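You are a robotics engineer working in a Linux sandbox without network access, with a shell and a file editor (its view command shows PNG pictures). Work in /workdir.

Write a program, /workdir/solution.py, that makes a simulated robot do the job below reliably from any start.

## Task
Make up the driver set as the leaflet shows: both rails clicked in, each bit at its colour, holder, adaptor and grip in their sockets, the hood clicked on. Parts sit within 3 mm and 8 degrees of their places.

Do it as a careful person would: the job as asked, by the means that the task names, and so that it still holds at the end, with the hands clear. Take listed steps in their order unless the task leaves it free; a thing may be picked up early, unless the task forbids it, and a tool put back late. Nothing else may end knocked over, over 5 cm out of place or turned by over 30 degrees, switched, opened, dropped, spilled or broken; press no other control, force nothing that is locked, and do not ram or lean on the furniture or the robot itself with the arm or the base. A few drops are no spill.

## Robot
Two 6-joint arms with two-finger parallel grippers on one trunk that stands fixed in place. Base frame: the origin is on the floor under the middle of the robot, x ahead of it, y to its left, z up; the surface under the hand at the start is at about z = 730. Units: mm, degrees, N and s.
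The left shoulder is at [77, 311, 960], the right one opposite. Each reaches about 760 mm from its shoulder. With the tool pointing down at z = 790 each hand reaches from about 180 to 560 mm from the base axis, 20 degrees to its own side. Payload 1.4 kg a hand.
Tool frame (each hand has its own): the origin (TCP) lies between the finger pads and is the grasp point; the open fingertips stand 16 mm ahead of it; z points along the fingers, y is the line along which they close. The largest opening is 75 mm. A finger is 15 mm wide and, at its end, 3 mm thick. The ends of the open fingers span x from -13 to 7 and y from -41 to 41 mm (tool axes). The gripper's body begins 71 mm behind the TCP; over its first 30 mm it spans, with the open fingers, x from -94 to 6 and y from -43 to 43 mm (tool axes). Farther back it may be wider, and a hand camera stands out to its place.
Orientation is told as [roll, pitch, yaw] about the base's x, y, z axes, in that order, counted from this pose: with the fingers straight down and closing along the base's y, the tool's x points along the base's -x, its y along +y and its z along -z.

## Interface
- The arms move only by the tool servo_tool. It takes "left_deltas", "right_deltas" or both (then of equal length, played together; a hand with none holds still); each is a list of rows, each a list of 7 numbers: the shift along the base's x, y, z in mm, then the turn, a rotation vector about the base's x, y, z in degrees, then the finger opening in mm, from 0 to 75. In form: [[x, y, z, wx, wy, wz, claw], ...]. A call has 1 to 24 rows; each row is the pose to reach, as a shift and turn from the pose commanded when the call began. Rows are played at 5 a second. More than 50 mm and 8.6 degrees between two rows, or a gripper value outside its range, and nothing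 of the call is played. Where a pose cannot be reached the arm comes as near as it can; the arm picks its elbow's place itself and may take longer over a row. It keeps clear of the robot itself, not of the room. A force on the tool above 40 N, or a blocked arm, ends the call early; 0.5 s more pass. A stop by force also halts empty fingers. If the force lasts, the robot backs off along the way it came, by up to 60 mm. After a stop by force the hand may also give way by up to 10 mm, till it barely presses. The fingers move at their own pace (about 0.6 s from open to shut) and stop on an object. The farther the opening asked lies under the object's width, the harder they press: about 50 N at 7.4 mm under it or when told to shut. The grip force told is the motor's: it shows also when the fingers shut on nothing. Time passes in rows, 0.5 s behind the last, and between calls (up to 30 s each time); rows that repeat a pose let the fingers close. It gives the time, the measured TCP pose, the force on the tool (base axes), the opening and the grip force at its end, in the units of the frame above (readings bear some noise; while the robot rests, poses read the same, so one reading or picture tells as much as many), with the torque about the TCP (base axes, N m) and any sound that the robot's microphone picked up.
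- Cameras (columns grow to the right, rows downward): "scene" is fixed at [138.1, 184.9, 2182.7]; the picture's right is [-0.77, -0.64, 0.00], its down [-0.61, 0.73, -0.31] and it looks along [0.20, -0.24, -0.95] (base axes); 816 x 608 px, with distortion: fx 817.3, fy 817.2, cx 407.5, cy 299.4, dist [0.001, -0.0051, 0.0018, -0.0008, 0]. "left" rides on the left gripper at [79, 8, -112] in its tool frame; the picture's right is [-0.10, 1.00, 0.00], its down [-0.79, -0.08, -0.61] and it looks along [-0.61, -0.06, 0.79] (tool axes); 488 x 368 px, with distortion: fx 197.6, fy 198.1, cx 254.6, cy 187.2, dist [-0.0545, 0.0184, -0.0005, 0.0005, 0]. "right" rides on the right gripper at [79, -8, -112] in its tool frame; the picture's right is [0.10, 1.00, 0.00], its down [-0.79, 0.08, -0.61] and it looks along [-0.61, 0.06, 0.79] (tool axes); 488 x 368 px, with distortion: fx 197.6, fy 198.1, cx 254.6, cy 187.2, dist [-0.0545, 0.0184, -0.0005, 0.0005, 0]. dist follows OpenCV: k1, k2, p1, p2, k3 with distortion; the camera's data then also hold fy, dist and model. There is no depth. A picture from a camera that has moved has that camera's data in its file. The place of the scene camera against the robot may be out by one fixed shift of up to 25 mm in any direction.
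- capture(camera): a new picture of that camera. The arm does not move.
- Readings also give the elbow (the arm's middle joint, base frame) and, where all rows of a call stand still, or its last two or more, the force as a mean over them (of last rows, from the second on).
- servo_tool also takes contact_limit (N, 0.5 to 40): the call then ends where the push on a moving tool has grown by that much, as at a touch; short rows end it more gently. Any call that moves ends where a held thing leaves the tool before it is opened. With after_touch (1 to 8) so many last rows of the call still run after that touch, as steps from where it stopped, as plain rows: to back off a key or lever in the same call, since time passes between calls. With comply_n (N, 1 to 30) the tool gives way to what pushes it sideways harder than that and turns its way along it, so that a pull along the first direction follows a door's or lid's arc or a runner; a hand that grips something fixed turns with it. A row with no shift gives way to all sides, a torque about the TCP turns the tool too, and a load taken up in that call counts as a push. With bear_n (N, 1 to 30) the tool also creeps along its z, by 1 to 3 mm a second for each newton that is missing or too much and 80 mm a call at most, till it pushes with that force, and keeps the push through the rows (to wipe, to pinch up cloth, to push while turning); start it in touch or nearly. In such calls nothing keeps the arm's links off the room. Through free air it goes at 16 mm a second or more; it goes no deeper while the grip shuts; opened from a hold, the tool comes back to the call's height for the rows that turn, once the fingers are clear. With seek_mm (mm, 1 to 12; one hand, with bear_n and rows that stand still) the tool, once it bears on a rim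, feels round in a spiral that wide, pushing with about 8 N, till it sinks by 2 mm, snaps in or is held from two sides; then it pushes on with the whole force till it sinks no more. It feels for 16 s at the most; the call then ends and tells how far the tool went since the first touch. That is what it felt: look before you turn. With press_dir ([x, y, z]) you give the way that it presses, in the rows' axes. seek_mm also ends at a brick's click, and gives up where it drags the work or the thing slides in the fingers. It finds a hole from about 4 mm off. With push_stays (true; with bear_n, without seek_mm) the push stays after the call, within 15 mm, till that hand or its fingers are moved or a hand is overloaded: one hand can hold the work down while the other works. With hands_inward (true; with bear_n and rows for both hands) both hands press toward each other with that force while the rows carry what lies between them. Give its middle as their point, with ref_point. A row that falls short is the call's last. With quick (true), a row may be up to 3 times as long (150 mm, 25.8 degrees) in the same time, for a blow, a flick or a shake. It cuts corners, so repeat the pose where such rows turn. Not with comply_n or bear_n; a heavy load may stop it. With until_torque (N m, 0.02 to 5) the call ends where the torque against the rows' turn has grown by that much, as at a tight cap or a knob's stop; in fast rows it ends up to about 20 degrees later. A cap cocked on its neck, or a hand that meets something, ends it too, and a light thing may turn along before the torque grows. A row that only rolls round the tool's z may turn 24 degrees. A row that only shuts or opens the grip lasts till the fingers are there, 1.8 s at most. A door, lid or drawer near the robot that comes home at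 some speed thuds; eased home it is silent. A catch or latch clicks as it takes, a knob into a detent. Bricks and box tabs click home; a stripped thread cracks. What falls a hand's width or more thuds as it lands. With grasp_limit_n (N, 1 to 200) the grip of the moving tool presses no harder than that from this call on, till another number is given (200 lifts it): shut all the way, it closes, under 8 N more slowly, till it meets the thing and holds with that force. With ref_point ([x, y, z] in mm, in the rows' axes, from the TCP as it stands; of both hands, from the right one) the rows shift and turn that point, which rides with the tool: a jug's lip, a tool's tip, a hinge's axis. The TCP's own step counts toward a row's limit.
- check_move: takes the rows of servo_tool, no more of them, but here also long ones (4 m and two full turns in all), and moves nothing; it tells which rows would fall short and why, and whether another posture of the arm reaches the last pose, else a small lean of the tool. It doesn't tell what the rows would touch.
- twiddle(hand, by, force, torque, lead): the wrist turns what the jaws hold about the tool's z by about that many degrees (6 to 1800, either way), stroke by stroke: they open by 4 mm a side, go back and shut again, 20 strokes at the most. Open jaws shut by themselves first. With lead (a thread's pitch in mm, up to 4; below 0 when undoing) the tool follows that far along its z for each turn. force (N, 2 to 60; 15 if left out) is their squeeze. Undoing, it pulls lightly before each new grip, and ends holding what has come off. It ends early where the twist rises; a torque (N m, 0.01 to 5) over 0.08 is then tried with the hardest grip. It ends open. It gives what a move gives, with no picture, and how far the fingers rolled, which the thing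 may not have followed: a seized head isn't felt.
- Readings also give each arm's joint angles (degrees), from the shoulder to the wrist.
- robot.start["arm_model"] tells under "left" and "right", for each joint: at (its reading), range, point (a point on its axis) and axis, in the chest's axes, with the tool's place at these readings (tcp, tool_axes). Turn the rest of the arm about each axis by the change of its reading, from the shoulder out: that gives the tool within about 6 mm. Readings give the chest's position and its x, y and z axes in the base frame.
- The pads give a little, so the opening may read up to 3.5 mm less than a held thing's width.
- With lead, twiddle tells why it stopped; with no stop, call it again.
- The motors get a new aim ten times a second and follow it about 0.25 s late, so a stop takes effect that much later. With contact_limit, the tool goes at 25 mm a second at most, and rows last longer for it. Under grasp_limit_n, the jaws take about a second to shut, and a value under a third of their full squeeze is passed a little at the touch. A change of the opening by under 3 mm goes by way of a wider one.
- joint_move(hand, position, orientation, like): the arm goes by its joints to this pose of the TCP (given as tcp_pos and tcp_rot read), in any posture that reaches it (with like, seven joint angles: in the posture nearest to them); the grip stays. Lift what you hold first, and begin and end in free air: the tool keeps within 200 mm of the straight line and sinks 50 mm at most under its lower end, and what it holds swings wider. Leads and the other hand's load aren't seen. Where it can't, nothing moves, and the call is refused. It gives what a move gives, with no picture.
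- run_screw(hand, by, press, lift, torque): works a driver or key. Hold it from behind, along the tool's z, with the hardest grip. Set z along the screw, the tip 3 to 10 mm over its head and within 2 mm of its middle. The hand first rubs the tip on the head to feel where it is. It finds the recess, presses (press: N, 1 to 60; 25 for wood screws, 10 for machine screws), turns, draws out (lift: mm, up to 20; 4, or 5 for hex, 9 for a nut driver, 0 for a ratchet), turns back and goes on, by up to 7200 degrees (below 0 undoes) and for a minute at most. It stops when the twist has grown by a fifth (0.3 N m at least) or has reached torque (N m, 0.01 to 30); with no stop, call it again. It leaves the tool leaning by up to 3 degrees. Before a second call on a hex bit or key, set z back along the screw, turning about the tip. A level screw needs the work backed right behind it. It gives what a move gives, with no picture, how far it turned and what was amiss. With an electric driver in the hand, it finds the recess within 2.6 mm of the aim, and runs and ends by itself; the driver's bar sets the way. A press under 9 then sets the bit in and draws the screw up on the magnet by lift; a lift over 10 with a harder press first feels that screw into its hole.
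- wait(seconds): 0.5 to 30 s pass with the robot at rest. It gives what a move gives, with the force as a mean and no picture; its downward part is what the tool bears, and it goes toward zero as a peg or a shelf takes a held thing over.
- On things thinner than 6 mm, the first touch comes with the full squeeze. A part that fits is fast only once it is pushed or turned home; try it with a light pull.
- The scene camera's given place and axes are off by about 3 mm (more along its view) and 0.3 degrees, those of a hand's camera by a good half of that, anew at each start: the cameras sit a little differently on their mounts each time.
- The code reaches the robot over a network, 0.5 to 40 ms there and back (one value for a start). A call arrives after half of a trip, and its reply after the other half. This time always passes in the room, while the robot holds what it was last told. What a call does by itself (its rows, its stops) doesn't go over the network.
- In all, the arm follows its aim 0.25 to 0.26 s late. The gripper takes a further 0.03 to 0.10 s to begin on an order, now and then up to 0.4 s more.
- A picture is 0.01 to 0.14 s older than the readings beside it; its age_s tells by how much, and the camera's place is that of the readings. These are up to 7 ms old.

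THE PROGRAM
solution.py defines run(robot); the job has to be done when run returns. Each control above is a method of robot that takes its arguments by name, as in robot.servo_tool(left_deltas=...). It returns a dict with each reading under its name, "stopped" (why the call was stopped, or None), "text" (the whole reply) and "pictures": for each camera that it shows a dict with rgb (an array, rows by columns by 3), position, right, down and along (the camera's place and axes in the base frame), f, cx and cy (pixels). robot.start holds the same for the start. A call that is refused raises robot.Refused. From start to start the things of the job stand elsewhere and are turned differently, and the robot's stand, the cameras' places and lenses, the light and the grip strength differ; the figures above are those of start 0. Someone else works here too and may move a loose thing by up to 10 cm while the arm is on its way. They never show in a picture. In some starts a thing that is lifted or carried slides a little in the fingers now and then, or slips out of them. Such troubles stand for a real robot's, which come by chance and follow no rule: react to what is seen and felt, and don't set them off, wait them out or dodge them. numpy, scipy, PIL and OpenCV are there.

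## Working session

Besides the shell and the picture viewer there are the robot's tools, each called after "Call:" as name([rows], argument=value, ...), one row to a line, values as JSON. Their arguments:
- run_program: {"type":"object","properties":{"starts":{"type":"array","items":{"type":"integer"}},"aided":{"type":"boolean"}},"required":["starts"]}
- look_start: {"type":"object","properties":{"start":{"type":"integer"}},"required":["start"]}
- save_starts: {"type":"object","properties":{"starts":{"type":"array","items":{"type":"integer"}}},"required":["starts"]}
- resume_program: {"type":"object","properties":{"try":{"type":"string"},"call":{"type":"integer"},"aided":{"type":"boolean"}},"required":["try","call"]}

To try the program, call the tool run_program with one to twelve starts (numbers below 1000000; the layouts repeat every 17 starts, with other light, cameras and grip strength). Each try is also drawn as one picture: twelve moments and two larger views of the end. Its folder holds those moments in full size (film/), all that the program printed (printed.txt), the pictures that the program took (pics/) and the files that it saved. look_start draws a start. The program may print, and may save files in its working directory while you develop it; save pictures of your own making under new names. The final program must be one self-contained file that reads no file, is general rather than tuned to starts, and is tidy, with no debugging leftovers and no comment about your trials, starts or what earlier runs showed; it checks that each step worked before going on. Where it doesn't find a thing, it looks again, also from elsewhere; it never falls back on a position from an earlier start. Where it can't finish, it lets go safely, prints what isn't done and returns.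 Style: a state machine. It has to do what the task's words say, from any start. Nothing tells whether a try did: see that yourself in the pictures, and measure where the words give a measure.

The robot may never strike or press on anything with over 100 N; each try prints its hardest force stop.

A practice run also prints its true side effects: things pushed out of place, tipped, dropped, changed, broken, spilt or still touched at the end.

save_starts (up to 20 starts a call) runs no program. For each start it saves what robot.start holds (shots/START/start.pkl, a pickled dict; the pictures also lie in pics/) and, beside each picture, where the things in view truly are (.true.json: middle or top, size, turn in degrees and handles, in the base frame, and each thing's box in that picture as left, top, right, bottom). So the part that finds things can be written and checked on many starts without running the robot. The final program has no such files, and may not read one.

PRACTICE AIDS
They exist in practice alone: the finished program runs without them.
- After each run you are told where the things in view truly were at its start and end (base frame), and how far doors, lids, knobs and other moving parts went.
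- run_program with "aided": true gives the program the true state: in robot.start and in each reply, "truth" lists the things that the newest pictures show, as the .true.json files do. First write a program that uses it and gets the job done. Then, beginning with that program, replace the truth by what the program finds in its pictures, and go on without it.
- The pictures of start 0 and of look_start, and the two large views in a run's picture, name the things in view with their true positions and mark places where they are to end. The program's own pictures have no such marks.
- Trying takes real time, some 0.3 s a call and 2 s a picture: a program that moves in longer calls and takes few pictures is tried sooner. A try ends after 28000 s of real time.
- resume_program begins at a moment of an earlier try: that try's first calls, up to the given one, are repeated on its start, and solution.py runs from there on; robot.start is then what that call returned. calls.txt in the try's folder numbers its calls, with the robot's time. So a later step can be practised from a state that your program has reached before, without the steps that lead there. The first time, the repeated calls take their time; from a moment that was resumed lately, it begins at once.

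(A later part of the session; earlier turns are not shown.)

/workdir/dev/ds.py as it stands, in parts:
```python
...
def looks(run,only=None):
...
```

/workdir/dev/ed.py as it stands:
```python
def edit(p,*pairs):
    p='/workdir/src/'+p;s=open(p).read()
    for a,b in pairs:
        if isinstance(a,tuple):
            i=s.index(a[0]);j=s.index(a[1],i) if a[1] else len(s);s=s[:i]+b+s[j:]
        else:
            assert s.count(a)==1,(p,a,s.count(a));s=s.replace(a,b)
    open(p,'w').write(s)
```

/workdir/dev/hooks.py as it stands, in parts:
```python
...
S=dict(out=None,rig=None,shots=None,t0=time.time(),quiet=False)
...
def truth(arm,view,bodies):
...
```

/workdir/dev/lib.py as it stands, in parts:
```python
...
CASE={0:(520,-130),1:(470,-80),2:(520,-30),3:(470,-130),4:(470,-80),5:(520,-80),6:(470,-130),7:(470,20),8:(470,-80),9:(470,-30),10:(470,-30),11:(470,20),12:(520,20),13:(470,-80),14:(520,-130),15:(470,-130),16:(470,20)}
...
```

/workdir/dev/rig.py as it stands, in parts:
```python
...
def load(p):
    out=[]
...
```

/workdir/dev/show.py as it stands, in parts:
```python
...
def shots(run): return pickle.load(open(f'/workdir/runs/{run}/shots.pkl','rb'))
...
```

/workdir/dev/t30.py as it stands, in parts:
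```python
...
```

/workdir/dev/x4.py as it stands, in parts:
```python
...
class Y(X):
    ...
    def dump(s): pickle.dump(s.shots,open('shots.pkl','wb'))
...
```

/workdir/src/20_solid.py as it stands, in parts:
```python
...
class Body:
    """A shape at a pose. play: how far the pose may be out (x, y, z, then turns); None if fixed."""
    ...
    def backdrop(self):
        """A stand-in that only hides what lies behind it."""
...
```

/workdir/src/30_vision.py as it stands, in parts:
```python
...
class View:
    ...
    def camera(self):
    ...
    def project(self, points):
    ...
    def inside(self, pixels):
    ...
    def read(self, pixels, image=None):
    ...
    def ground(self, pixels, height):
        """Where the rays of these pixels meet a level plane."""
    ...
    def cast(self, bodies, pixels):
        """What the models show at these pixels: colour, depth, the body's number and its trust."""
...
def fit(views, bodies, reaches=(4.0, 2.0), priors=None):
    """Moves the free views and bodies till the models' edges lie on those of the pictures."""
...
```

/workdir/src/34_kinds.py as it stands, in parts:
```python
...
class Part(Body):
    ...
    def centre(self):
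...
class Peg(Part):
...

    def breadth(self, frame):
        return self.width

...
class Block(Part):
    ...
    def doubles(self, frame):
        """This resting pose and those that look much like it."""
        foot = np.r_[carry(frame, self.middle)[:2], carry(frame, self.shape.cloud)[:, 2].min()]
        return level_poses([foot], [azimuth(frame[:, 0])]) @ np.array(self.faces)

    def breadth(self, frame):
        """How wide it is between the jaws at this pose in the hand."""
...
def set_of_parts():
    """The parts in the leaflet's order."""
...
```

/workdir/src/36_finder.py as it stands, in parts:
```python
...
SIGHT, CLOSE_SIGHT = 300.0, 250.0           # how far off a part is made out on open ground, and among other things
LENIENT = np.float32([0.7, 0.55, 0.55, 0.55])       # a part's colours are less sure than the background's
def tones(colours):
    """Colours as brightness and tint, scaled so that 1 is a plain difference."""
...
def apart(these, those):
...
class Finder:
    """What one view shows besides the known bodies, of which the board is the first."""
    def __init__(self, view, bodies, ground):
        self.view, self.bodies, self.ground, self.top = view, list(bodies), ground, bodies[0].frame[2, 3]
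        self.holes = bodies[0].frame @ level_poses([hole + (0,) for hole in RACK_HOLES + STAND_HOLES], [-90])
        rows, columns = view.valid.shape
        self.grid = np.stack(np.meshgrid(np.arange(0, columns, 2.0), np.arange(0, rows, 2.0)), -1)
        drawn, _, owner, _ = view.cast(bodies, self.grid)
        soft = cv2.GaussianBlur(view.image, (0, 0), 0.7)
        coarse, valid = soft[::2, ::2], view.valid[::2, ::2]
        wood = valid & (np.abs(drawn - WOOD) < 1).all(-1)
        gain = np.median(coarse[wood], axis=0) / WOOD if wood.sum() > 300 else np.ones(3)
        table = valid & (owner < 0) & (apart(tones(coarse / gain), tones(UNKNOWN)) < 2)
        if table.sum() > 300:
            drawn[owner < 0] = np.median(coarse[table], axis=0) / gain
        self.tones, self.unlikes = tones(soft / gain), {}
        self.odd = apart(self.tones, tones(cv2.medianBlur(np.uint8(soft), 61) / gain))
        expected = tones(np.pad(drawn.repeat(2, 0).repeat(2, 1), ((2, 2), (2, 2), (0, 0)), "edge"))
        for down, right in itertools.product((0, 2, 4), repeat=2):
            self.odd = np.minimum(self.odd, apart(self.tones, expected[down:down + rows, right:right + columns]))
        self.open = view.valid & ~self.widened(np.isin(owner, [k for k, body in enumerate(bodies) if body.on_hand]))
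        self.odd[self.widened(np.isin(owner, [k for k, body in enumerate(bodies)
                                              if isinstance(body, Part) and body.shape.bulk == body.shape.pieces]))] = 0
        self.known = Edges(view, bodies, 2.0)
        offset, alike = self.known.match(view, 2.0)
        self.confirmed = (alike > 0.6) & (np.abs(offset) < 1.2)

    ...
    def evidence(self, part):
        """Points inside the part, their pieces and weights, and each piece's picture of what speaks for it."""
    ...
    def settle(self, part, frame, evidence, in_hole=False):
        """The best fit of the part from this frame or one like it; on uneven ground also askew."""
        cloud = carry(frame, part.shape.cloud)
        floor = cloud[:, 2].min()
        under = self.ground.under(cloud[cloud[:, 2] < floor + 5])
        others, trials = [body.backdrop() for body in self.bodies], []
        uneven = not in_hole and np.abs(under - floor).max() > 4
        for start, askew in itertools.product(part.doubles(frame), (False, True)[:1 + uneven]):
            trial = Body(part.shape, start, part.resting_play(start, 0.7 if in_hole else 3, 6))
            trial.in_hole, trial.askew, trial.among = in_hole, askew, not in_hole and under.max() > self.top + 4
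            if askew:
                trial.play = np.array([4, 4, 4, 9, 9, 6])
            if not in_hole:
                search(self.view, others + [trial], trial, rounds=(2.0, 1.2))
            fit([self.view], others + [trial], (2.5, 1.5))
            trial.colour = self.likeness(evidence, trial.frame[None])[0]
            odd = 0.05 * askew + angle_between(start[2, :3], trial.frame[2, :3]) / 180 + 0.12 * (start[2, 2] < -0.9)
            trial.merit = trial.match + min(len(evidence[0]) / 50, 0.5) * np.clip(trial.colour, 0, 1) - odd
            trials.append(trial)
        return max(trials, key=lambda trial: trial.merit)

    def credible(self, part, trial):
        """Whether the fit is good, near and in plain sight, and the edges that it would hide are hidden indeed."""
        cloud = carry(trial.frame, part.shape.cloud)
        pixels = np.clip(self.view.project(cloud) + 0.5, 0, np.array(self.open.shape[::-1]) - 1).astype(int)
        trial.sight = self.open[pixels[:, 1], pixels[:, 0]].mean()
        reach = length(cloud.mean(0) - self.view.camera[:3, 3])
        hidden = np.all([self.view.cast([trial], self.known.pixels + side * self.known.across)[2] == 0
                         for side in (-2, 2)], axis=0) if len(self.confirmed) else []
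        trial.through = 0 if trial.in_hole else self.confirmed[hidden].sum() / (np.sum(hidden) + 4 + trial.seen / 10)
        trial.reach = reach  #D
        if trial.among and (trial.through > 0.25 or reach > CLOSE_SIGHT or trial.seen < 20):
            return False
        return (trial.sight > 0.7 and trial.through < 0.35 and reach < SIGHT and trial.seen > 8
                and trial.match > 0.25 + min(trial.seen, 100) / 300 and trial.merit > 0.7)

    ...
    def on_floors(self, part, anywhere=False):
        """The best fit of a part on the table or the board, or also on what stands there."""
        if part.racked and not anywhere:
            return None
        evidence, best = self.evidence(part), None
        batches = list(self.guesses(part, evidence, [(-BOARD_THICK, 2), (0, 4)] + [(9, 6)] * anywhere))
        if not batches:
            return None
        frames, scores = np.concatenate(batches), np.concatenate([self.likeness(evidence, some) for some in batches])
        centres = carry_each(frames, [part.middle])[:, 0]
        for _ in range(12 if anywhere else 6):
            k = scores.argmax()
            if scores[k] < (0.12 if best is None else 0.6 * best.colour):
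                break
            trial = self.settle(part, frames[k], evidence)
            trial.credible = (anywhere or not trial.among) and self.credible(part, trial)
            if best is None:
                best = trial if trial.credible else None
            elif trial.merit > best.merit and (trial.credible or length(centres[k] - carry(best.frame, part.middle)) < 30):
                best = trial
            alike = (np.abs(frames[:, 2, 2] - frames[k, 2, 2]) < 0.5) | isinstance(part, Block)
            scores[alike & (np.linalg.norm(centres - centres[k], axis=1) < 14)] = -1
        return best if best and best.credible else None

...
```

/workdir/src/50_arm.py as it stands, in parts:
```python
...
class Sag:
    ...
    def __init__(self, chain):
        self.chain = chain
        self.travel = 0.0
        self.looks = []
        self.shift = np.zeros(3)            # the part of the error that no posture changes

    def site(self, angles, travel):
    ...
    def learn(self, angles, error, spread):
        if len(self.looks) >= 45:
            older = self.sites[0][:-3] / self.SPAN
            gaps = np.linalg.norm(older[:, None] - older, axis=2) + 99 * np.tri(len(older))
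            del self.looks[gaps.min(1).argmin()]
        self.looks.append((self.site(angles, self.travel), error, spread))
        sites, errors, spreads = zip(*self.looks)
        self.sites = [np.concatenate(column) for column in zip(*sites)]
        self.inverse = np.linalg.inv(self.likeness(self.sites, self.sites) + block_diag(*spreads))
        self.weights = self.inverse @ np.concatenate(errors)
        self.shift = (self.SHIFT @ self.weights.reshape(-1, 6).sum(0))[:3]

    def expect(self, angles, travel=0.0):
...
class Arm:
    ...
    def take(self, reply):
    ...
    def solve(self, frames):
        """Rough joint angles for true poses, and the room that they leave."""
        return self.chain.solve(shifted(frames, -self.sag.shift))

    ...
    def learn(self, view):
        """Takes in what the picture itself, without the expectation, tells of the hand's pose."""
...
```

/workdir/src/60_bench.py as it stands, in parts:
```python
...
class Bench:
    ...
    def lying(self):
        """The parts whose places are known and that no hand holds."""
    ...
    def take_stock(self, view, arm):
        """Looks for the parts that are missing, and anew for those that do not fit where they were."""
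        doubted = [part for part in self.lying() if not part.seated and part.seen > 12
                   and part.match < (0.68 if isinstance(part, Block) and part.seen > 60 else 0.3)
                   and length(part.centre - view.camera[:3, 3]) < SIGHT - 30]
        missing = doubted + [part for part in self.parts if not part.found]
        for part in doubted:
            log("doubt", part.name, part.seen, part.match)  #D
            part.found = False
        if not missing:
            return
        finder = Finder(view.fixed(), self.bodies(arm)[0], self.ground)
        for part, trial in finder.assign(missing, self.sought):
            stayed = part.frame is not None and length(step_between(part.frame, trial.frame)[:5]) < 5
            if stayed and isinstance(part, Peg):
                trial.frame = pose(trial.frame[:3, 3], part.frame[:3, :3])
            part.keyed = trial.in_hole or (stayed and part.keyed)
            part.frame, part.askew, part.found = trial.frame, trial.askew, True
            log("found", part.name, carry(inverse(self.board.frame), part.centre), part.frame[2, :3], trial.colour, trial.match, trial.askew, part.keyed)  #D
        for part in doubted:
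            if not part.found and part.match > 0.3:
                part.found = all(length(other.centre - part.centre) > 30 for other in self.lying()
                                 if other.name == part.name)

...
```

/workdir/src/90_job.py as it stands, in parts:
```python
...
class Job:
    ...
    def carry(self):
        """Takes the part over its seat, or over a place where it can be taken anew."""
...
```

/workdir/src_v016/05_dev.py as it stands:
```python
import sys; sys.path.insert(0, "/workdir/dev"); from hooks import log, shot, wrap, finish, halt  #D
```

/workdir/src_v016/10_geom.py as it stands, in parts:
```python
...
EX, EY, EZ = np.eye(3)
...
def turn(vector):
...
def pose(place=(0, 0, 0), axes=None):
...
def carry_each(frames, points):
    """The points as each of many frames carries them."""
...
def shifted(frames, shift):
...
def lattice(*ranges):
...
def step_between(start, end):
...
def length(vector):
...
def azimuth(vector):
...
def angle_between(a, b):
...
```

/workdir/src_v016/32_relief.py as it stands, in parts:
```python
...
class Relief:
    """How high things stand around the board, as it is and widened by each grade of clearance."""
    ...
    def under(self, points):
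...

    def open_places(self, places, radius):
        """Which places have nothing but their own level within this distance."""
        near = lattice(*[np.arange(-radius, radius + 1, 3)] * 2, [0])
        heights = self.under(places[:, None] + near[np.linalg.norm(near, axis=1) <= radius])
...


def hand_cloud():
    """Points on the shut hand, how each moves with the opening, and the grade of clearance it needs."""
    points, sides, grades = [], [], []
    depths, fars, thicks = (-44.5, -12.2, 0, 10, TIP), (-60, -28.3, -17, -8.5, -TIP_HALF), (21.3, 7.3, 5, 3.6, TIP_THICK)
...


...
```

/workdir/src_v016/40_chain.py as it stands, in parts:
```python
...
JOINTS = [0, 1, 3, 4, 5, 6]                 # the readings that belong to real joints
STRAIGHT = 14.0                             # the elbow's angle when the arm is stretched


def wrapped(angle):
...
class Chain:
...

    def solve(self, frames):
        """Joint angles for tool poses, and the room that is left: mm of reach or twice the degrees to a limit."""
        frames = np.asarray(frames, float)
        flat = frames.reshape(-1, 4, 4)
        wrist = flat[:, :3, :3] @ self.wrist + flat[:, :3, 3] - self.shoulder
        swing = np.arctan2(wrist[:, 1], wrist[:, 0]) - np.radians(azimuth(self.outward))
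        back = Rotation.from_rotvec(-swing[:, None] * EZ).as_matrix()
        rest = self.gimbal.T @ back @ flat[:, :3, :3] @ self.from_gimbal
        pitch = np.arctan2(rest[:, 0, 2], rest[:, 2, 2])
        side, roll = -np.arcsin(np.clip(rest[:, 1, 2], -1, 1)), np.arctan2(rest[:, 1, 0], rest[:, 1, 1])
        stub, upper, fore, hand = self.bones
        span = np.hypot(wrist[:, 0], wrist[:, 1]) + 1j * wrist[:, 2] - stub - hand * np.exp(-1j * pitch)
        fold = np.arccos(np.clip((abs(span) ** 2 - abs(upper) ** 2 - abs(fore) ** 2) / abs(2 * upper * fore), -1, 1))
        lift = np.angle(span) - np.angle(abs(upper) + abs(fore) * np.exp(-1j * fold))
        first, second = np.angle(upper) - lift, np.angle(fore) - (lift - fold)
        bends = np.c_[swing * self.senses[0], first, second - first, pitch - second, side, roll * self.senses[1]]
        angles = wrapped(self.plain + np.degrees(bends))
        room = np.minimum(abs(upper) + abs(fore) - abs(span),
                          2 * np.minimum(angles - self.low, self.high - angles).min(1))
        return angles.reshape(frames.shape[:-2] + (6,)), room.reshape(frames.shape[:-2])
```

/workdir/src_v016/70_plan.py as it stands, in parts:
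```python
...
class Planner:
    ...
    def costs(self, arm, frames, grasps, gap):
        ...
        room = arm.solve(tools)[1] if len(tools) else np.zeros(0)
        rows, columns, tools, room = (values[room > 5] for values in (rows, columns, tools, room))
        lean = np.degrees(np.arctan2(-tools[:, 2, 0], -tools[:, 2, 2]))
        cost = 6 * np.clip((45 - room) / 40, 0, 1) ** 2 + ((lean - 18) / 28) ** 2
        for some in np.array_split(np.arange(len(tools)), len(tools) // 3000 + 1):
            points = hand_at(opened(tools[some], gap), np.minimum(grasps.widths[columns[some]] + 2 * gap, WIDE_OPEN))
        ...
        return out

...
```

View /workdir/v/a.png

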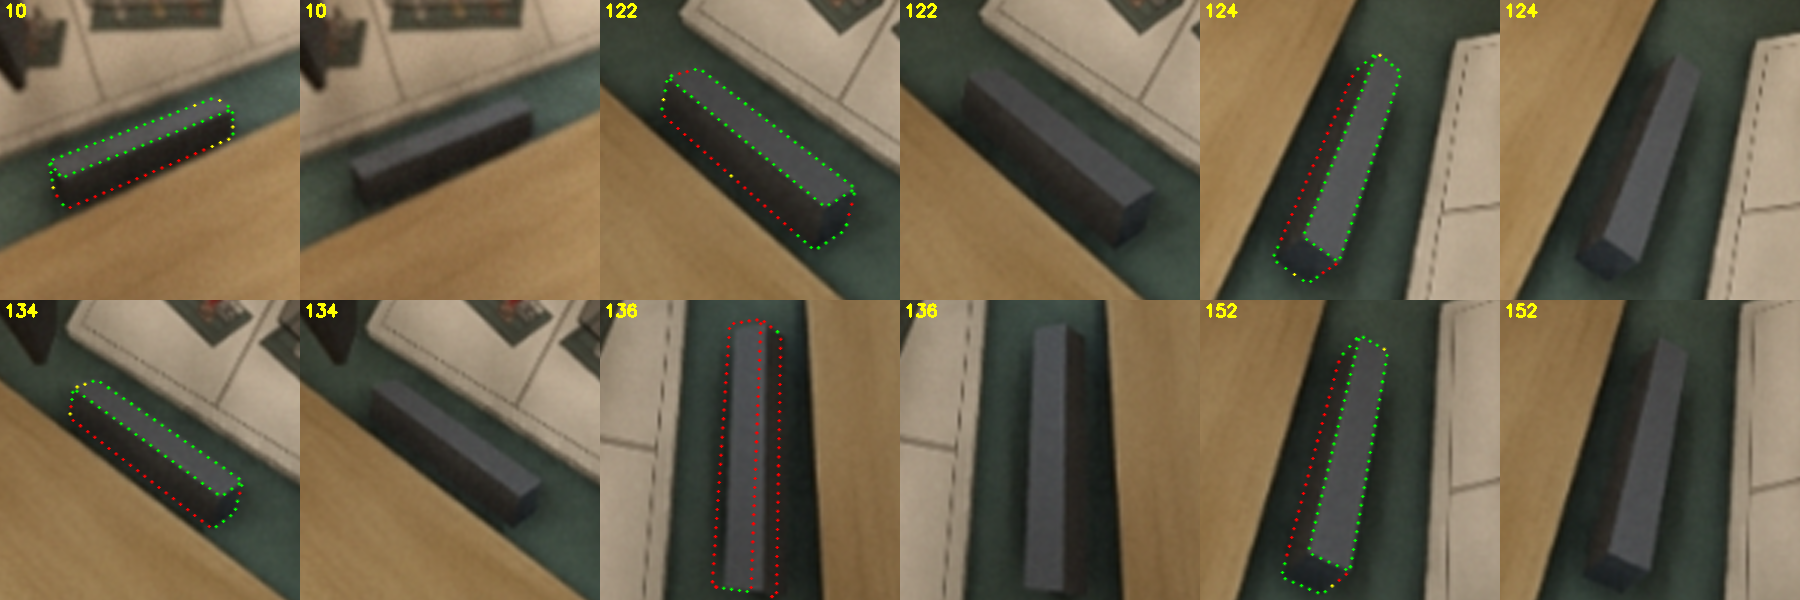

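```bash
cd /workdir/dev && export OMP_NUM_THREADS=1 OPENBLAS_NUM_THREADS=1; cat > /tmp/e4.py <<'E'
import sys; sys.path.insert(0,'/workdir/dev')
from ed import edit
edit('32_relief.py',
 (("    def open_places(self","\n\ndef hand_cloud"),'''    def bears(self, points, centre):
        """Whether a thing would stay so: it is not sunk into the ground, and touches it round its centre."""
        gaps = points[:, 2] - self.under(points)
        feet = np.float32(points[np.abs(gaps) < 3, :2])
        return (np.mean(gaps < -4) < 0.08 and len(feet) > 2
                and cv2.pointPolygonTest(cv2.convexHull(feet), centre[:2].tolist(), True) > -2.5)
'''))
edit('36_finder.py',
 ('''            odd = 0.05 * askew + angle_between(start[2, :3], trial.frame[2, :3]) / 180 + 0.12 * (start[2, 2] < -0.9)
''','''            odd = 0.05 * askew + angle_between(start[2, :3], trial.frame[2, :3]) / 180 + 0.12 * (start[2, 2] < -0.9)
            if not in_hole and not self.ground.bears(carry(trial.frame, part.shape.cloud), carry(trial.frame, part.middle)):
                odd += 0.45
'''))
edit('60_bench.py',
 ('''            stayed = part.frame''','''            if part in doubted and trial.match < part.match + 0.1:
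                continue
            stayed = part.frame'''))
E
python3 /tmp/e4.py; grep -n open_places ../src/*.py; python3 t30.py rail '["020_start8:10","020_start8:122","020_start8:124","020_start8:134","020_start8:136","020_start8:150","020_start8:152","020_start8:158","020_start8:160","14:25","8:8","15:13"]' &  python3 t19.py 'RUNS14[:4]' 0; wait;  python3 t19.py 'RUNS14[4:]' 1; python3 t16.py | cut -c1-200
```

```text
020_start8:10 | [135. -37.   7.] e1 up[ 0. -0.  1.] c1.37 m0.81  | [203.  60.  -2.] e1 up[ 1. -0. -0.] c1.04 m0.80  4.0s
020_start8:122 | [203.  59.  -2.] e1 up[ 1. -0.  0.] c0.48 m0.73  4.2s
020_start8:124 4.3s
020_start8:134 | [204.  59.  -2.] e1 up[ 1. -0. -0.] c0.43 m0.72  5.3s
020_start8:136 | [199.  58.  -2.] e4 up[ 1. -0.  0.] c0.59 m0.68  | [198.  58.  -2.] e5 up[ 1. -0.  0.] c-0.60 m1.00  3.8s
020_start8:150 | [204.  59.  -2.] e1 up[ 1. -0.  0.] c0.44 m0.71  4.8s
020_start8:152 3.5s
020_start8:158 | [203.  67.  -2.] e8 up[ 1. -0.  0.] c1.14 m0.71  3.2s
020_start8:160 | [203.  60.  -2.] e1 up[-1.  0. -0.] c0.41 m0.73  4.7s
14:25 | [ 71. -27.   7.] e0 up[-0. -0.  1.] c1.20 m0.83  3.9s
8:8 | [122. -20.   7.] e22 up[-0.  0.  1.] c1.10 m0.53  2.5s
15:13 | [173.  66.   7.] e0 up[0. 0. 1.] c0.99 m0.89  4.3s
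3.612595703866747
3.6112800770335727
adaptor hit 20 e0.8/2.3 missed [] worst 147/36/t0/n32/d192 126/49/t20/n37/d191 144/49/t5/n41/d191 149/55/t13/n34/d260 
     FALSE 0
blue bit hit 17 e0.3/0.4 missed [] worst 72/79/t0/n22/d213H 85/79/t0/n36/d243H 87/80/t0/n33/d202H 93/83/t0/n37/d199H 
     FALSE 0
green bit hit 16 e0.5/0.7 missed [] worst 91/48/t0/n27/d188H 86/57/t0/n31/d199H 83/61/t0/n33/d187H 89/59/t0/n29/d198H 
     FALSE 0
grip hit 13 e0.6/2.0 missed ['4:19'] worst 10/79/t0/n128/d254 52/62/t0/n63/d260L 44/79/t0/n103/d195 33/86/t0/n106/d200 
     FALSE 0
holder hit 16 e0.2/0.6 missed [] worst -53/81/t0/n22/d248H -37/82/t0/n22/d246H -48/94/t0/n27/d232H -32/88/t0/n24/d249H 
     FALSE 0
hood hit 7 e0.8/1.1 missed [] worst 102/77/t3/n233/d216 140/78/t0/n262/d178 139/83/t2/n244/d218 136/85/t0/n249/d247 
     FALSE 0
orange bit hit 17 e0.5/1.0 missed [] worst 59/72/t0/n29/d207H 36/87/t0/n16/d277H 82/72/t0/n24/d198H 79/82/t0/n21/d200H 
     FALSE 0
pink bit hit 16 e0.4/0.6 missed [] worst 109/76/t0/n24/d192H 101/86/t0/n27/d184H 94/90/t0/n25/d191H 101/90/t0/n27/d189H 
     FALSE 0
purple bit hit 19 e0.4/0.6 missed [] worst 95/74/t0/n26/d285H 96/80/t0/n24/d290H 96/85/t0/n26/d285H 92/91/t0/n17/d243H 
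     FALSE 0
rail hit 18 e0.3/0.8 missed ['15:13'] worst 119/64/t0/n147/d193 61/84/t9/n123/d283 99/77/t0/n95/d255 83/86/t0/n162/d224 
     FALSE 3 100/82/t0/n86/d280L(4:17 e1) 128/54/t0/n64/d267AL(15:25 e7) 110/52/t0/n70/d292(8:8 e22)
red bit hit 16 e0.3/0.6 missed [] worst 72/55/t0/n21/d211H 74/59/t0/n19/d223H 64/64/t0/n20/d215H 74/61/t0/n21/d223H 
     FALSE 0
white bit hit 16 e0.4/0.6 missed [] worst 96/92/t0/n26/d227H 98/92/t0/n20/d248H 94/94/t0/n20/d214H 98/92/t0/n21/d211H 
     FALSE 0
yellow bit hit 19 e0.4/0.8 missed [] worst 76/64/t0/n17/d243H 89/67/t0/n23/d254H 81/75/t0/n25/d259H 81/79/t0/n17/d237H 
     FALSE 0
```

```bash
cd /workdir/dev && export OMP_NUM_THREADS=1 OPENBLAS_NUM_THREADS=1; cat > /tmp/e5.py <<'E'
import sys; sys.path.insert(0,'/workdir/dev')
from ed import edit
edit('34_kinds.py',
 (("        foot = np.r_[carry(frame, self.middle)[:2]","    def breadth(self, frame):\n        \"\"\"How wide"),
'''        frames = np.array([frame @ pose(self.middle, turn(EX * roll)) @ pose(-self.middle) for roll in self.rolls])
        lows = carry_each(frames, self.shape.cloud)[..., 2].min(1)
        return shifted(frames, np.outer(lows[0] - lows, EZ))

'''))
edit('36_finder.py',
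 (("            odd = 0.05 * askew +","    def credible"),
'''            borne = in_hole or self.ground.bears(carry(trial.frame, part.shape.cloud), carry(trial.frame, part.middle))
            oddity = 0.05 * askew + angle_between(start[2, :3], trial.frame[2, :3]) / 180 + 0.45 * (not borne)
            colour = np.clip(trial.colour, 0 if in_hole else -1, 1)
            trial.merit = trial.match + min(len(evidence[0]) / 50, 0.5) * colour - oddity
            trials.append(trial)
        return max(trials, key=lambda t: t.merit + 0.3 * np.log1p(t.seen * t.match) + 0.07 * t.frame[2, 2])

'''),
 ('''        evidence, best = self.evidence(part), None
''','''        evidence, best = self.evidence(part), None
        if part.frame is not None and part.match > 0.3:
            best = self.settle(part, part.frame, evidence)
            best.credible, best.askew = self.credible(part, best), best.askew or part.askew
            if best.credible and best.match > 0.68:
                return best
            best = best if best.credible else None
'''),
 ("        if not batches:\n            return None\n","        if not batches:\n            return best\n"))
edit('60_bench.py',
 (("        doubted = [part for part in self.lying() if not part.seated and part.seen > 12","        missing = doubted"),
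'''        near = [part for part in self.lying() if not part.seated and part.seen > 12
                and length(part.centre - view.camera[:3, 3]) < SIGHT - 30]
        doubted = [part for part in near if part.match < 0.3
                   or (isinstance(part, Block) and part.seen > 60 and (part.match < 0.6 or part is self.sought))]
'''),
 ('''            if part in doubted and trial.match < part.match + 0.1:
                continue
            stayed = part.frame is not None and length(step_between(part.frame, trial.frame)[:5]) < 5
''','''            moved = np.inf if part.frame is None else length(carry(trial.frame, part.middle) - part.centre)
            if part in doubted and moved > 10 and trial.match < part.match + 0.1:
                continue
            stayed = moved < 5 and trial.frame[2, 2] * part.frame[2, 2] > 0.9
'''))
E
python3 /tmp/e5.py;  python3 t30.py rail '["020_start8:10","020_start8:122","020_start8:136","020_start8:160","14:25","4:17","15:25","15:13"]' &  python3 t19.py 'RUNS14[:4]' 0; wait;  python3 t19.py 'RUNS14[4:]' 1; python3 t16.py | grep -A1 -E '^(rail|grip|hood|holder|adaptor)'| cut -c1-200
```

```text
020_start8:10 | [135. -37.   7.] e1 up[ 0. -0.  1.] c1.37 m0.81  | [203.  60.  -2.] e1 up[ 1. -0. -0.] c1.04 m0.80  4.0s
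020_start8:122 | [203.  59.  -2.] e1 up[ 1. -0.  0.] c0.48 m0.73  4.4s
020_start8:136 | [199.  58.  -2.] e4 up[ 1. -0.  0.] c0.59 m0.68  3.7s
020_start8:160 | [203.  60.  -2.] e1 up[-1.  0. -0.] c0.41 m0.73  4.5s
14:25 | [ 71. -27.   7.] e0 up[-0. -0.  1.] c1.20 m0.83  3.8s
4:17 | [ 168. -142.    8.] e2 up[-0.6  0.8  0. ] c1.00 m0.83  4.1s
15:25 | [193. -35.   2.] e8 up[ 0.9 -0.3 -0.2] c1.28 m0.55 A 4.3s
15:13 | [173.  66.   7.] e0 up[0. 0. 1.] c0.99 m0.89  4.4s
3.5361255606015525
3.464216298527188
adaptor hit 20 e0.8/2.3 missed [] worst 147/36/t0/n32/d192 126/49/t20/n37/d191 144/49/t5/n41/d191 149/55/t13/n34/d260 
     FALSE 0
--
grip hit 13 e0.6/2.0 missed ['4:19'] worst 10/79/t0/n128/d254 52/62/t0/n63/d260L 44/79/t0/n103/d195 33/86/t0/n106/d200 
     FALSE 0
holder hit 16 e0.2/0.6 missed [] worst -53/81/t0/n22/d248H -37/82/t0/n22/d246H -48/94/t0/n27/d232H -32/88/t0/n24/d249H 
     FALSE 0
hood hit 7 e0.8/1.1 missed [] worst 102/77/t3/n232/d216 140/79/t0/n294/d178 139/82/t3/n243/d218 136/85/t0/n249/d247 
     FALSE 0
--
rail hit 18 e0.3/0.8 missed ['15:13'] worst 119/64/t0/n147/d193 61/84/t9/n123/d283 99/77/t0/n95/d255 83/86/t0/n162/d224 
     FALSE 5 100/82/t0/n86/d280L(4:17 e1) 92/62/t0/n154/d275(14:17 e22) 128/54/t0/n64/d267AL(15:25 e7) 110/52/t0/n70/d292(8:8 e22)
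```

```bash
cd /workdir/dev && export OMP_NUM_THREADS=1 OPENBLAS_NUM_THREADS=1; cat > t32.py <<'E'
# presence of seated pegs: present vs absent hypotheses
from ds import *
import re
def presence(view,others,trial,gain):
    px=view.project(carry(trial.frame,trial.shape.cloud));lo,hi=px.min(0),px.max(0)
    grid=lattice(np.arange(lo[0],hi[0],max(1,(hi[0]-lo[0])/30)),np.arange(lo[1],hi[1],max(1,(hi[1]-lo[1])/30)))[None]
    behind=view.cast(others,grid)[0];colour,_,owner,trust=view.cast(others+[trial],grid)
    mine=(owner==len(others))&view.inside(grid)&(trust>TR)
    if mine.sum()<3: return 0,0,0
    shown=tones(view.read(grid)[mine]/gain)
    a,b=apart(shown,tones(behind[mine])).clip(0,3),apart(shown*LENIENT,tones(colour[mine])*LENIENT).clip(0,3)
    area=mine.sum()*max(1,(hi[0]-lo[0])/30)*max(1,(hi[1]-lo[1])/30)
    return np.mean(a-b),np.mean(b),area
TR=.12
rows=[]
for run in eval(sys.argv[1]):
    ns=sorted({int(l.split()[0]) for l in open(f'/workdir/runs/{run}/out.txt') if ' check ' in l})
    for s,v,B,K,T in looks(run,ns):
        F=Finder(v,B,Relief(B[0],B[:3]));gain=F.gain
        names=[p[0] for p in s['parts']]
        for p in set_of_parts():
            if not isinstance(p,Peg): continue
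            seat=B[1].frame@p.seat;k=[i for i,n in enumerate(names) if n==p.name]
            there=bool(k) and length(K[k[0]].frame[:3,3]-seat[:3,3])<4
            if run=='020_start9' and p.name=='purple bit': there=False
            others=[b.backdrop() for b in B]+[b.backdrop() for i,b in enumerate(K) if i not in k and not(run=='020_start9' and names[i]=='purple bit')]
            if p.rail is not None and sum(n=='rail' and length(b.frame[:3,3]-B[1].frame[:3,3])<60 for n,b in zip(names,K))<2: continue
            if not v.inside(v.project(carry(seat,p.middle))): continue
            t=Body(p.shape,seat,np.array([1,1,3,2,2,2]));fit([v],others+[t],(4.,2.,1.5))
            rows.append((p.name,there,t.seen,t.match,*presence(v,others,t,gain),run,s['n'],length(carry(t.frame,p.middle)-carry(seat,p.middle))))
pickle.dump(rows,open(f'/workdir/v/pres{sys.argv[2]}.pkl','wb'))
E
sed -i 's/^        self.tones, self.unlikes = tones(soft \/ gain), {}/        self.tones, self.unlikes = tones(soft \/ gain), {}\n        self.gain = gain  #D/' ../src/36_finder.py
(python3 t32.py '["020_start9","020_start0"]' 0 & python3 t32.py '["020_start1","020_start4"]' 1; wait); cat > t33.py <<'E'
from lib import *
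rows=sum([pickle.load(open(f'/workdir/v/pres{k}.pkl','rb')) for k in(0,1)],[])
for n in dict.fromkeys(r[0] for r in rows):
    o='%-11s'%n
    for there in(True,False):
        R=np.array([r[2:7]+r[9:] for r in rows if r[0]==n and r[1]==there and r[2]>=12]).reshape(-1,6)
        if len(R): o+=' | %s n%d match %s pres %s'%('IN ' if there else 'OUT',len(R),np.percentile(R[:,1],(0,5,50) if there else(50,95,100)),np.percentile(R[:,2],(0,5,50) if there else(50,95,100)))+(' out%.1f'%R[:,5].max())*there
    print(o)
E
python3 t33.py
```

```text
holder      | IN  n23 match [0.33 0.34 0.56] pres [0.67 0.72 1.37] out2.1 | OUT n28 match [0.16 0.63 0.85] pres [-0.32  0.42  0.65]
adaptor     | IN  n19 match [0.49 0.54 0.66] pres [0.47 0.55 1.64] out1.1 | OUT n43 match [0.18 0.29 0.32] pres [-0.7  -0.19 -0.13]
yellow bit  | IN  n37 match [0.65 0.7  0.86] pres [0.19 0.99 1.62] out1.8 | OUT n12 match [0.23 0.47 0.49] pres [-1.85 -0.96 -0.92]
green bit   | IN  n40 match [0.6  0.65 0.85] pres [0.66 0.76 1.26] out1.4 | OUT n16 match [0.31 0.48 0.5 ] pres [-1.65 -1.03 -0.72]
blue bit    | IN  n37 match [0.56 0.64 0.84] pres [0.26 0.41 1.05] out1.4 | OUT n18 match [0.37 0.56 0.57] pres [-1.87 -1.3  -1.23]
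purple bit  | IN  n26 match [0.54 0.61 0.82] pres [0.34 0.47 1.28] out1.3 | OUT n26 match [0.31 0.5  0.51] pres [-1.61 -0.93 -0.66]
pink bit    | IN  n31 match [0.6  0.64 0.85] pres [1.15 1.27 1.55] out1.6 | OUT n20 match [0.24 0.4  0.52] pres [-1.48 -0.92 -0.88]
white bit   | IN  n26 match [0.4  0.45 0.7 ] pres [-0.07  0.14  1.19] out2.3 | OUT n22 match [0.19 0.35 0.49] pres [-0.79 -0.07 -0.  ]
grip        | IN  n13 match [0.44 0.49 0.63] pres [0.62 0.64 0.87] out3.0 | OUT n42 match [0.31 0.4  0.65] pres [-0.65  0.17  0.43]
red bit     | IN  n37 match [0.64 0.65 0.83] pres [-1.18  0.31  1.27] out1.8 | OUT n3 match [0.25 0.27 0.27] pres [-1.47 -1.38 -1.37]
orange bit  | IN  n35 match [0.58 0.62 0.81] pres [0.44 0.91 1.59] out1.6 | OUT n7 match [0.22 0.26 0.28] pres [-1.53 -0.79 -0.68]
```

```bash
cd /workdir/dev && export OMP_NUM_THREADS=1 OPENBLAS_NUM_THREADS=1; cat > /tmp/e6.py <<'E'
import sys; sys.path.insert(0,'/workdir/dev')
from ed import edit
edit('40_chain.py',
 ("STRAIGHT = 14.0                             # the elbow's angle when the arm is stretched\n",
  "LEAST_FOLD = np.radians(19.0)               # an arm that is stretched farther can't be steered\n"),
 (("    def solve(self, frames):",None),
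'''    def solve(self, frames):
        """Joint angles for tool poses, and the room that is left: mm of reach or twice the degrees to a limit."""
        frames = np.asarray(frames, float)
        flat = frames.reshape(-1, 4, 4)
        wrist = flat[:, :3, :3] @ self.wrist + flat[:, :3, 3] - self.shoulder
        swing = np.arctan2(wrist[:, 1], wrist[:, 0]) - np.radians(azimuth(self.outward))
        back = Rotation.from_rotvec(-swing[:, None] * EZ).as_matrix()
        rest = self.gimbal.T @ back @ flat[:, :3, :3] @ self.from_gimbal
        pitch = np.arctan2(rest[:, 0, 2], rest[:, 2, 2])
        side, roll = -np.arcsin(np.clip(rest[:, 1, 2], -1, 1)), np.arctan2(rest[:, 1, 0], rest[:, 1, 1])
        stub, upper, fore, hand = self.bones
        span = np.hypot(wrist[:, 0], wrist[:, 1]) + 1j * wrist[:, 2] - stub - hand * np.exp(-1j * pitch)
        cosine = (abs(span) ** 2 - abs(upper) ** 2 - abs(fore) ** 2) / abs(2 * upper * fore)
        fold = np.arccos(np.clip(cosine, -1, np.cos(LEAST_FOLD)))
        lift = np.angle(span) - np.angle(abs(upper) + abs(fore) * np.exp(-1j * fold))
        first, second = np.angle(upper) - lift, np.angle(fore) - (lift - fold)
        bends = np.c_[swing * self.senses[0], first, second - first, pitch - second, side, roll * self.senses[1]]
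        angles = wrapped(self.plain + np.degrees(bends))
        room = np.minimum(abs(abs(upper) + abs(fore) * np.exp(1j * LEAST_FOLD)) - abs(span),
                          2 * np.minimum(angles - self.low, self.high - angles).min(1))
        return angles.reshape(frames.shape[:-2] + (6,)), room.reshape(frames.shape[:-2])
'''))
E
python3 /tmp/e6.py; grep -n STRAIGHT ../src/*.py; (python3 t17.py '[0,2,5,8,12]' > /tmp/a.txt &  python3 t17.py '[14,15,13,4,7,1]' > /tmp/b.txt; wait); cat /tmp/a.txt /tmp/b.txt
```

```text
0 11s rai:R15(l41 t21 r37>l42 t0 r98)@-136,60 R2 rai:R211(l42 t14 r35>l42 t0 r99)@-136,60 R2 red:L1 ora:R1 yel:R1 gre:R4 blu:R0 pur:R2 pin:R2 whi:R10(l50 t0 r5>l50 t0 r110) hol:R0 ada:R0 gri:R1 hoo:R13(l19 t20 r13>l20 t0 r121)@-170,60 R0
2 3s rai:L16(l42 t0 r18>l42 t0 r105)@-136,20 L3 rai:L9(l42 t0 r16>l42 t0 r18) red:L0 ora:L1 yel:L1 gre:L2 blu:L1 pur:L3 pin:L3 whi:L4 hol:R1 ada:R0 gri:R1 hoo:R1
5 8s rai:R10(l42 t0 r5>l42 t0 r54) rai:R222(l-11 t-29 r14>l-12 t0 r65)@-136,-20 R2 red:L1 ora:L2 yel:L2 gre:L3 blu:R1 pur:L5 pin:R5 whi:L8(l50 t0 r118>l50 t0 r14) hol:R0 ada:R0 gri:R1 hoo:R2
8 6s rai:R21(l35 t-34 r27>l35 t55 r50)@-170,20 L3 rai:R15(l28 t14 r35>l27 t0 r102)@-136,20 R2 red:L0 ora:L1 yel:L1 gre:L1 blu:R1 pur:R3 pin:R3 whi:L5 hol:R0 ada:R0 gri:R1 hoo:R0
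12 3s rai:NO PICK rai:R16(l42 t0 r26>l42 t0 r104)@-136,-20 R3 red:L0 ora:L1 yel:L1 gre:L1 blu:L0 pur:L2 pin:L2 whi:L3 hol:R2 ada:R0 gri:R1 hoo:R1
14 13s rai:R25(l35 t-36 r18>l35 t55 r52)@-170,60 R2 rai:R209(l20 t-14 r53>l20 t0 r125)@-136,60 R2 red:L1 ora:R1 yel:R1 gre:R4 blu:R0 pur:R4 pin:R2 whi:R10(l50 t0 r5>l50 t0 r110) hol:R0 ada:R0 gri:R1 hoo:R0
15 47s rai:R4 rai:R212(l19 t45 r57>l19 t0 r119)@-61,60 R206(l20 t0 r122>l20 t0 r121)@-61,60 R206(l20 t0 r122>l20 t0 r121)@-61,60 R206(l20 t0 r122>l20 t0 r121)@-61,60 R206(l20 t0 r122>l20 t0 r121)@-61,60  red:L1 ora:R1 yel:R0 gre:R2 blu:R0 pur:R1 pin:R1 whi:R4 hol:R0 ada:R0 gri:R1 hoo:R2
13 8s rai:L12(l28 t14 r41>l27 t0 r81)@-68,20 L2 rai:R15(l20 t14 r48>l20 t0 r114)@-136,20 R2 red:L0 ora:L1 yel:L1 gre:L1 blu:R1 pur:R3 pin:R3 whi:L5 hol:R0 ada:R0 gri:R1 hoo:R0
4 12s rai:R8(l42 t0 r9>l42 t0 r98) rai:R4 red:L0 ora:L1 yel:L1 gre:L1 blu:R1 pur:R2 pin:R2 whi:L5 hol:R0 ada:R0 gri:R20(l14 t0 r123>l14 t0 r94)@-170,-46 R13(l-33 t0 r46>l57 t0 r78)@-68,20 R1 hoo:R0
7 16s rai:L16(l20 t-29 r35>l20 t0 r100)@-68,-20 L2 rai:R15(l20 t-21 r40>l20 t0 r110)@-68,-20 R2 red:L0 ora:L0 yel:L0 gre:L0 blu:L0 pur:L1 pin:L1 whi:L1 hol:R1 ada:R0 gri:R20(l14 t0 r136>l14 t0 r88)@-170,-166 R13(l-33 t0 r54>l57 t0 r90)@-68,-20 R1 hoo:R0
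1 6s rai:L17(l41 t21 r28>l42 t0 r108)@-136,20 L2 rai:R15(l19 t14 r44>l20 t0 r111)@-136,20 R2 red:L0 ora:L1 yel:L1 gre:L1 blu:R1 pur:R3 pin:R3 whi:L5 hol:R0 ada:R0 gri:R1 hoo:R0
```

```bash
cd /workdir/dev && export OMP_NUM_THREADS=1 OPENBLAS_NUM_THREADS=1; cat > /tmp/e7.py <<'E'
import sys; sys.path.insert(0,'/workdir/dev')
from ed import edit
edit('70_plan.py',
 ("(values[room > 5] for values","(values[room > 0] for values"),
 ("        cost = 6 * np.clip((45 - room) / 40, 0, 1) ** 2 + ((lean - 18) / 28) ** 2\n",
  "        cost = 5 * (1 - room / 42).clip(0) ** 2 + 8 * (1 - room / 13).clip(0) ** 2 + ((lean - 18) / 28) ** 2\n"))
edit('40_chain.py',
 (("        room = np.minimum(abs(abs(upper)",None),
'''        joints, fold = angles - slack, fold - np.radians(slack[2])
        reach = [abs(abs(upper) + abs(fore) * np.exp(1j * some)) for some in (LEAST_FOLD, fold.clip(0))]
        room = np.minimum(reach[0] - np.maximum(abs(span), reach[1]) + 1e-6,
                          2 * np.minimum(joints - self.low, self.high - joints).min(1))
        return angles.reshape(frames.shape[:-2] + (6,)), room.reshape(frames.shape[:-2])
'''),
 ('''    def solve(self, frames):
        """Joint angles for tool poses, and the room that is left: mm of reach or twice the degrees to a limit."""''',
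  '''    def solve(self, frames, slack=np.zeros(6)):
        """Joint angles for tool poses, and the room that is left (mm of reach or twice the degrees to a limit)
        if the joints read less than these by slack."""'''))
edit('50_arm.py',
 ("        self.shift = np.zeros(3)            # the part of the error that no posture changes\n",
  "        self.shift, self.slack = np.zeros(3), np.zeros(6)       # what no posture changes: in place, in the joints\n"),
 ("        self.shift = (self.SHIFT @ self.weights.reshape(-1, 6).sum(0))[:3]\n",
  "        self.shift = ((self.SHIFT + 0.75 * self.FRAME) @ self.weights.reshape(-1, 6).sum(0))[:3]\n"
  "        self.slack = (self.STEADY + 0.5 * self.CHANGING) * (self.weights @ self.sites[1].reshape(-1, 6))\n"),
 ("return self.chain.solve(shifted(frames, -self.sag.shift))","return self.chain.solve(shifted(frames, -self.sag.shift), self.sag.slack)"))
E
python3 /tmp/e7.py; (python3 t17.py '[0,2,5,8,12]' > /tmp/a.txt &  python3 t17.py '[14,15,13,4,7,1]' > /tmp/b.txt; wait); cat /tmp/a.txt /tmp/b.txt | sed -E 's/ (red|ora|yel|gre|blu|pur|pin|hol|ada|gri|hoo|whi):[LR][0-5]\b//g'
cat > t34.py <<'E'
# how well the rough room matches the room at the joint readings
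from lib import *
from rig import load
for run in sys.argv[1:]:
    C=load(f'/workdir/runs/{run}/calls.pkl');S={s['n']:s for s in load(f'/workdir/runs/{run}/shots.pkl')}
    class R: start=C[0][2]
    A={s:Arm(R,s) for s in('left','right')};E=[]
    for i,(n,kw,o) in enumerate(C[:420]):
        if n=='start' or 'refused' in o or kw.get('camera')=='scene': continue
        side=kw.get('camera') or kw.get('hand') or ('left' if 'left_deltas' in kw else 'right');m=A[side]
        if n!='capture': m.take(o)
        elif i in S and S[i]['placed']:
            f=S[i]['frame'];r0=m.chain.solve(m.tool)[1]
            if r0<40 and len(m.sag.looks)>1: E.append((r0,m.solve(f)[1]-r0,m.chain.solve(shifted(f,-m.sag.shift))[1]-r0))
            m.sag.learn(m.angles,step_between(m.tool,f),np.diag([.7,.7,.7,.3,.3,.3])**2)
    E=np.array(E);print(run,len(E),'min room %.0f'%E[:,0].min(),'with slack',np.percentile(E[:,1],(0,50,100)),'without',np.percentile(E[:,2],(0,50,100)),[a.sag.slack for a in A.values()])
E
python3 t34.py 020_start0 020_start13 020_start9 020_start8 020_start1
```

```text
0 8s rai:R15(l42 t14 r23>l42 t0 r98)@-136,60 R2 rai:R23(l42 t14 r35>l42 t0 r99)@-136,60 R2 whi:L6@-136,60 R0 hoo:R11(l19 t20 r13>l20 t0 r121)@-170,60 R0
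2 4s rai:L15(l42 t0 r18>l42 t0 r105)@-136,20 L3 rai:L7(l42 t0 r16>l42 t0 r18)
5 9s rai:R11(l42 t0 r5>l42 t0 r54) rai:R220(l-11 t-29 r14>l-12 t0 r65)@-136,-20 R2 whi:L7(l50 t0 r118>l50 t0 r14)
8 6s rai:R20(l35 t-29 r18>l35 t55 r50)@-170,20 L3 rai:R14(l28 t14 r35>l27 t0 r102)@-136,20 R2
12 5s rai:L24(l20 t-29 r4>l20 t0 r120)@-136,-20 L2 rai:R16(l42 t0 r26>l42 t0 r104)@-136,-20 R3
14 6s rai:R24(l35 t-36 r18>l35 t55 r52)@-170,60 R2 rai:R21(l20 t-14 r53>l20 t0 r125)@-136,60 R2 whi:R10(l50 t0 r5>l50 t0 r110)
15 49s rai:R4 rai:R212(l19 t45 r57>l19 t0 r119)@-61,60 R206(l20 t0 r122>l20 t0 r121)@-61,60 R206(l20 t0 r122>l20 t0 r121)@-61,60 R206(l20 t0 r122>l20 t0 r121)@-61,60 R206(l20 t0 r122>l20 t0 r121)@-61,60 
13 7s rai:L11(l35 t0 r3>l35 t0 r58) rai:R14(l20 t14 r48>l20 t0 r114)@-136,20 R2
4 12s rai:R7(l42 t0 r9>l42 t0 r98) rai:R4 gri:R20(l14 t0 r123>l14 t0 r94)@-170,-46 R13(l-33 t0 r46>l57 t0 r78)@-68,20 R1
7 16s rai:L15(l20 t-25 r18>l20 t0 r100)@-68,-20 L2 rai:R14(l20 t-14 r24>l20 t0 r110)@-68,-20 R2 gri:R20(l14 t0 r136>l14 t0 r88)@-170,-166 R13(l-33 t0 r54>l57 t0 r90)@-68,-20 R1
1 7s rai:L16(l41 t21 r16>l42 t0 r113)@-136,20 L2 rai:R14(l19 t14 r44>l20 t0 r111)@-136,20 R2
020_start0 35 min room 17 with slack [-0.68  0.81  2.71] without [-0.61  1.09  3.18] [array([0.27, 0.11, 0.06, 0.98, 3.09, 0.75]), array([ 0.48, -0.53,  0.28, -1.66,  1.33, -2.86])]
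020_start13 15 min room -2 with slack [-0.48  1.25  6.33] without [-0.45  1.45  7.07] [array([-0.42, -0.2 ,  0.05, -3.09, -0.75,  1.32]), array([-0.06,  0.06,  0.4 ,  3.74, -1.3 , -0.22])]
020_start9 58 min room 14 with slack [-2.64 -0.27  3.06] without [-2.64 -0.15  3.32] [array([-0.28, -0.12,  0.2 , -0.58,  0.15,  1.74]), array([-0.07, -0.41,  0.02,  0.35,  1.18, -2.85])]
020_start8 28 min room -1 with slack [-3.51 -0.09  2.77] without [-3.51  0.14  3.02] [array([-0.3 , -0.11,  0.32,  0.1 , -0.66,  1.12]), array([-0.1 , -0.26,  0.7 ,  1.48,  0.45,  0.96])]
020_start1 16 min room 5 with slack [-1.69 -0.57  1.41] without [-1.49 -0.47  1.8 ] [array([ 0.1 , -0.01,  0.12,  0.49,  1.43, -1.79]), array([-0.7 ,  0.03, -0.03,  2.47, -2.2 , -0.53])]
```

```bash
cd /workdir/dev && export OMP_NUM_THREADS=1 OPENBLAS_NUM_THREADS=1; cat > /tmp/e8.py <<'E'
import sys; sys.path.insert(0,'/workdir/dev')
from ed import edit
edit('40_chain.py',
 (("        joints, fold = angles - slack",None),
'''        room = np.minimum(abs(abs(upper) + abs(fore) * np.exp(1j * LEAST_FOLD)) - abs(span),
                          2 * np.minimum(angles - self.low, self.high - angles).min(1))
        return angles.reshape(frames.shape[:-2] + (6,)), room.reshape(frames.shape[:-2])
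'''),
 (("    def solve(self, frames, slack","        frames = np.asarray"),'''    def solve(self, frames):
        """Joint angles for tool poses, and the room that is left: mm of reach or twice the degrees to a limit."""
'''))
edit('50_arm.py',
 ("        self.shift, self.slack = np.zeros(3), np.zeros(6)       # what no posture changes: in place, in the joints\n","        self.shift = np.zeros(3)            # the part of the error that no posture changes\n"),
 ("        self.slack = (self.STEADY + 0.5 * self.CHANGING) * (self.weights @ self.sites[1].reshape(-1, 6))\n",""),
 ("return self.chain.solve(shifted(frames, -self.sag.shift), self.sag.slack)","return self.chain.solve(shifted(frames, -self.sag.shift))"))
E
python3 /tmp/e8.py; python3 - <<'E'
from t17 import *
for s in range(17):
    print(s,CASE[s],[(np.array(t['centre'])-(CASE[s]+(740,)),t['yaw'],t.get('tilt',0)) for t in truth(s) if t['name']=='bit rail'])
E
python3 t17.py '[15]' -1 | cut -c1-300; python3 ds.py 014_start15 '[13,25]' 1.8 2 None raw
```

```text
0 (520, -130) [(array([159.,  69.,   7.]), 165.0, 0), (array([174., -74.,   7.]), 148.0, 0)]
1 (470, -80) [(array([175.,  22.,   7.]), 115.0, 0), (array([ 124., -117.,    7.]), 99.0, 0)]
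2 (520, -30) [(array([143.,  37.,   7.]), -8.0, 0), (array([102., -20.,   7.]), -19.0, 0)]
3 (470, -130) [(array([103.,  82.,   7.]), -105.0, 0), (array([157., -64.,   7.]), -168.0, 0)]
4 (470, -80) [(array([100.,  60.,   7.]), -90.0, 0), (array([ 169., -143.,    7.]), 40.0, 0)]
5 (520, -80) [(array([154.,  65.,   7.]), 30.0, 0), (array([ 147., -156.,    7.]), -88.0, 0)]
6 (470, -130) [(array([129., 156.,   7.]), 125.0, 0), (array([126., -50.,   7.]), 165.0, 0)]
7 (470, 20) [(array([174.,  55.,   7.]), 66.0, 0), (array([ 150., -126.,    7.]), 58.0, 0)]
8 (470, -80) [(array([203.,  59.,  -2.]), -92.0, 90), (array([135., -38.,   7.]), -56.0, 0)]
9 (470, -30) [(array([144.,  98.,   7.]), 159.0, 0), (array([148., -16.,   7.]), 7.0, 0)]
10 (470, -30) [(array([168.,  70.,   7.]), 0.0, 0), (array([ 149., -163.,    7.]), 94.0, 0)]
11 (470, 20) [(array([102., 104.,   7.]), -131.0, 0), (array([123., -82.,   7.]), -22.0, 0)]
12 (520, 20) [(array([169.,  84.,   7.]), -113.0, 0), (array([166., -88.,   7.]), 32.0, 0)]
13 (470, -80) [(array([108., 121.,   7.]), -84.0, 0), (array([119., -47.,   7.]), -54.0, 0)]
14 (520, -130) [(array([208.,  17.,  -2.]), -99.0, 90), (array([ 71., -27.,   7.]), -91.0, 0)]
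15 (470, -130) [(array([173.,  66.,   7.]), -132.0, 0), (array([193., -27.,   3.]), 104.0, 19)]
16 (470, 20) [(array([160.,  27.,   7.]), -61.0, 0), (array([ 115., -131.,    7.]), 129.0, 0)]
15 47s rai:R4 rai:R212(l19 t45 r57>l19 t0 r119)@-61,60 R206(l20 t0 r122>l20 t0 r121)@-61,60 R206(l20 t0 r122>l20 t0 r121)@-61,60 R206(l20 t0 r122>l20 t0 r121)@-61,60 R206(l20 t0 r122>l20 t0 r121)@-61,60  red:L1 ora:R1 yel:R0 gre:R2 blu:R0 pur:R1 pin:R0 whi:R3 hol:R0 ada:R0 gri:R1 hoo:R2
```

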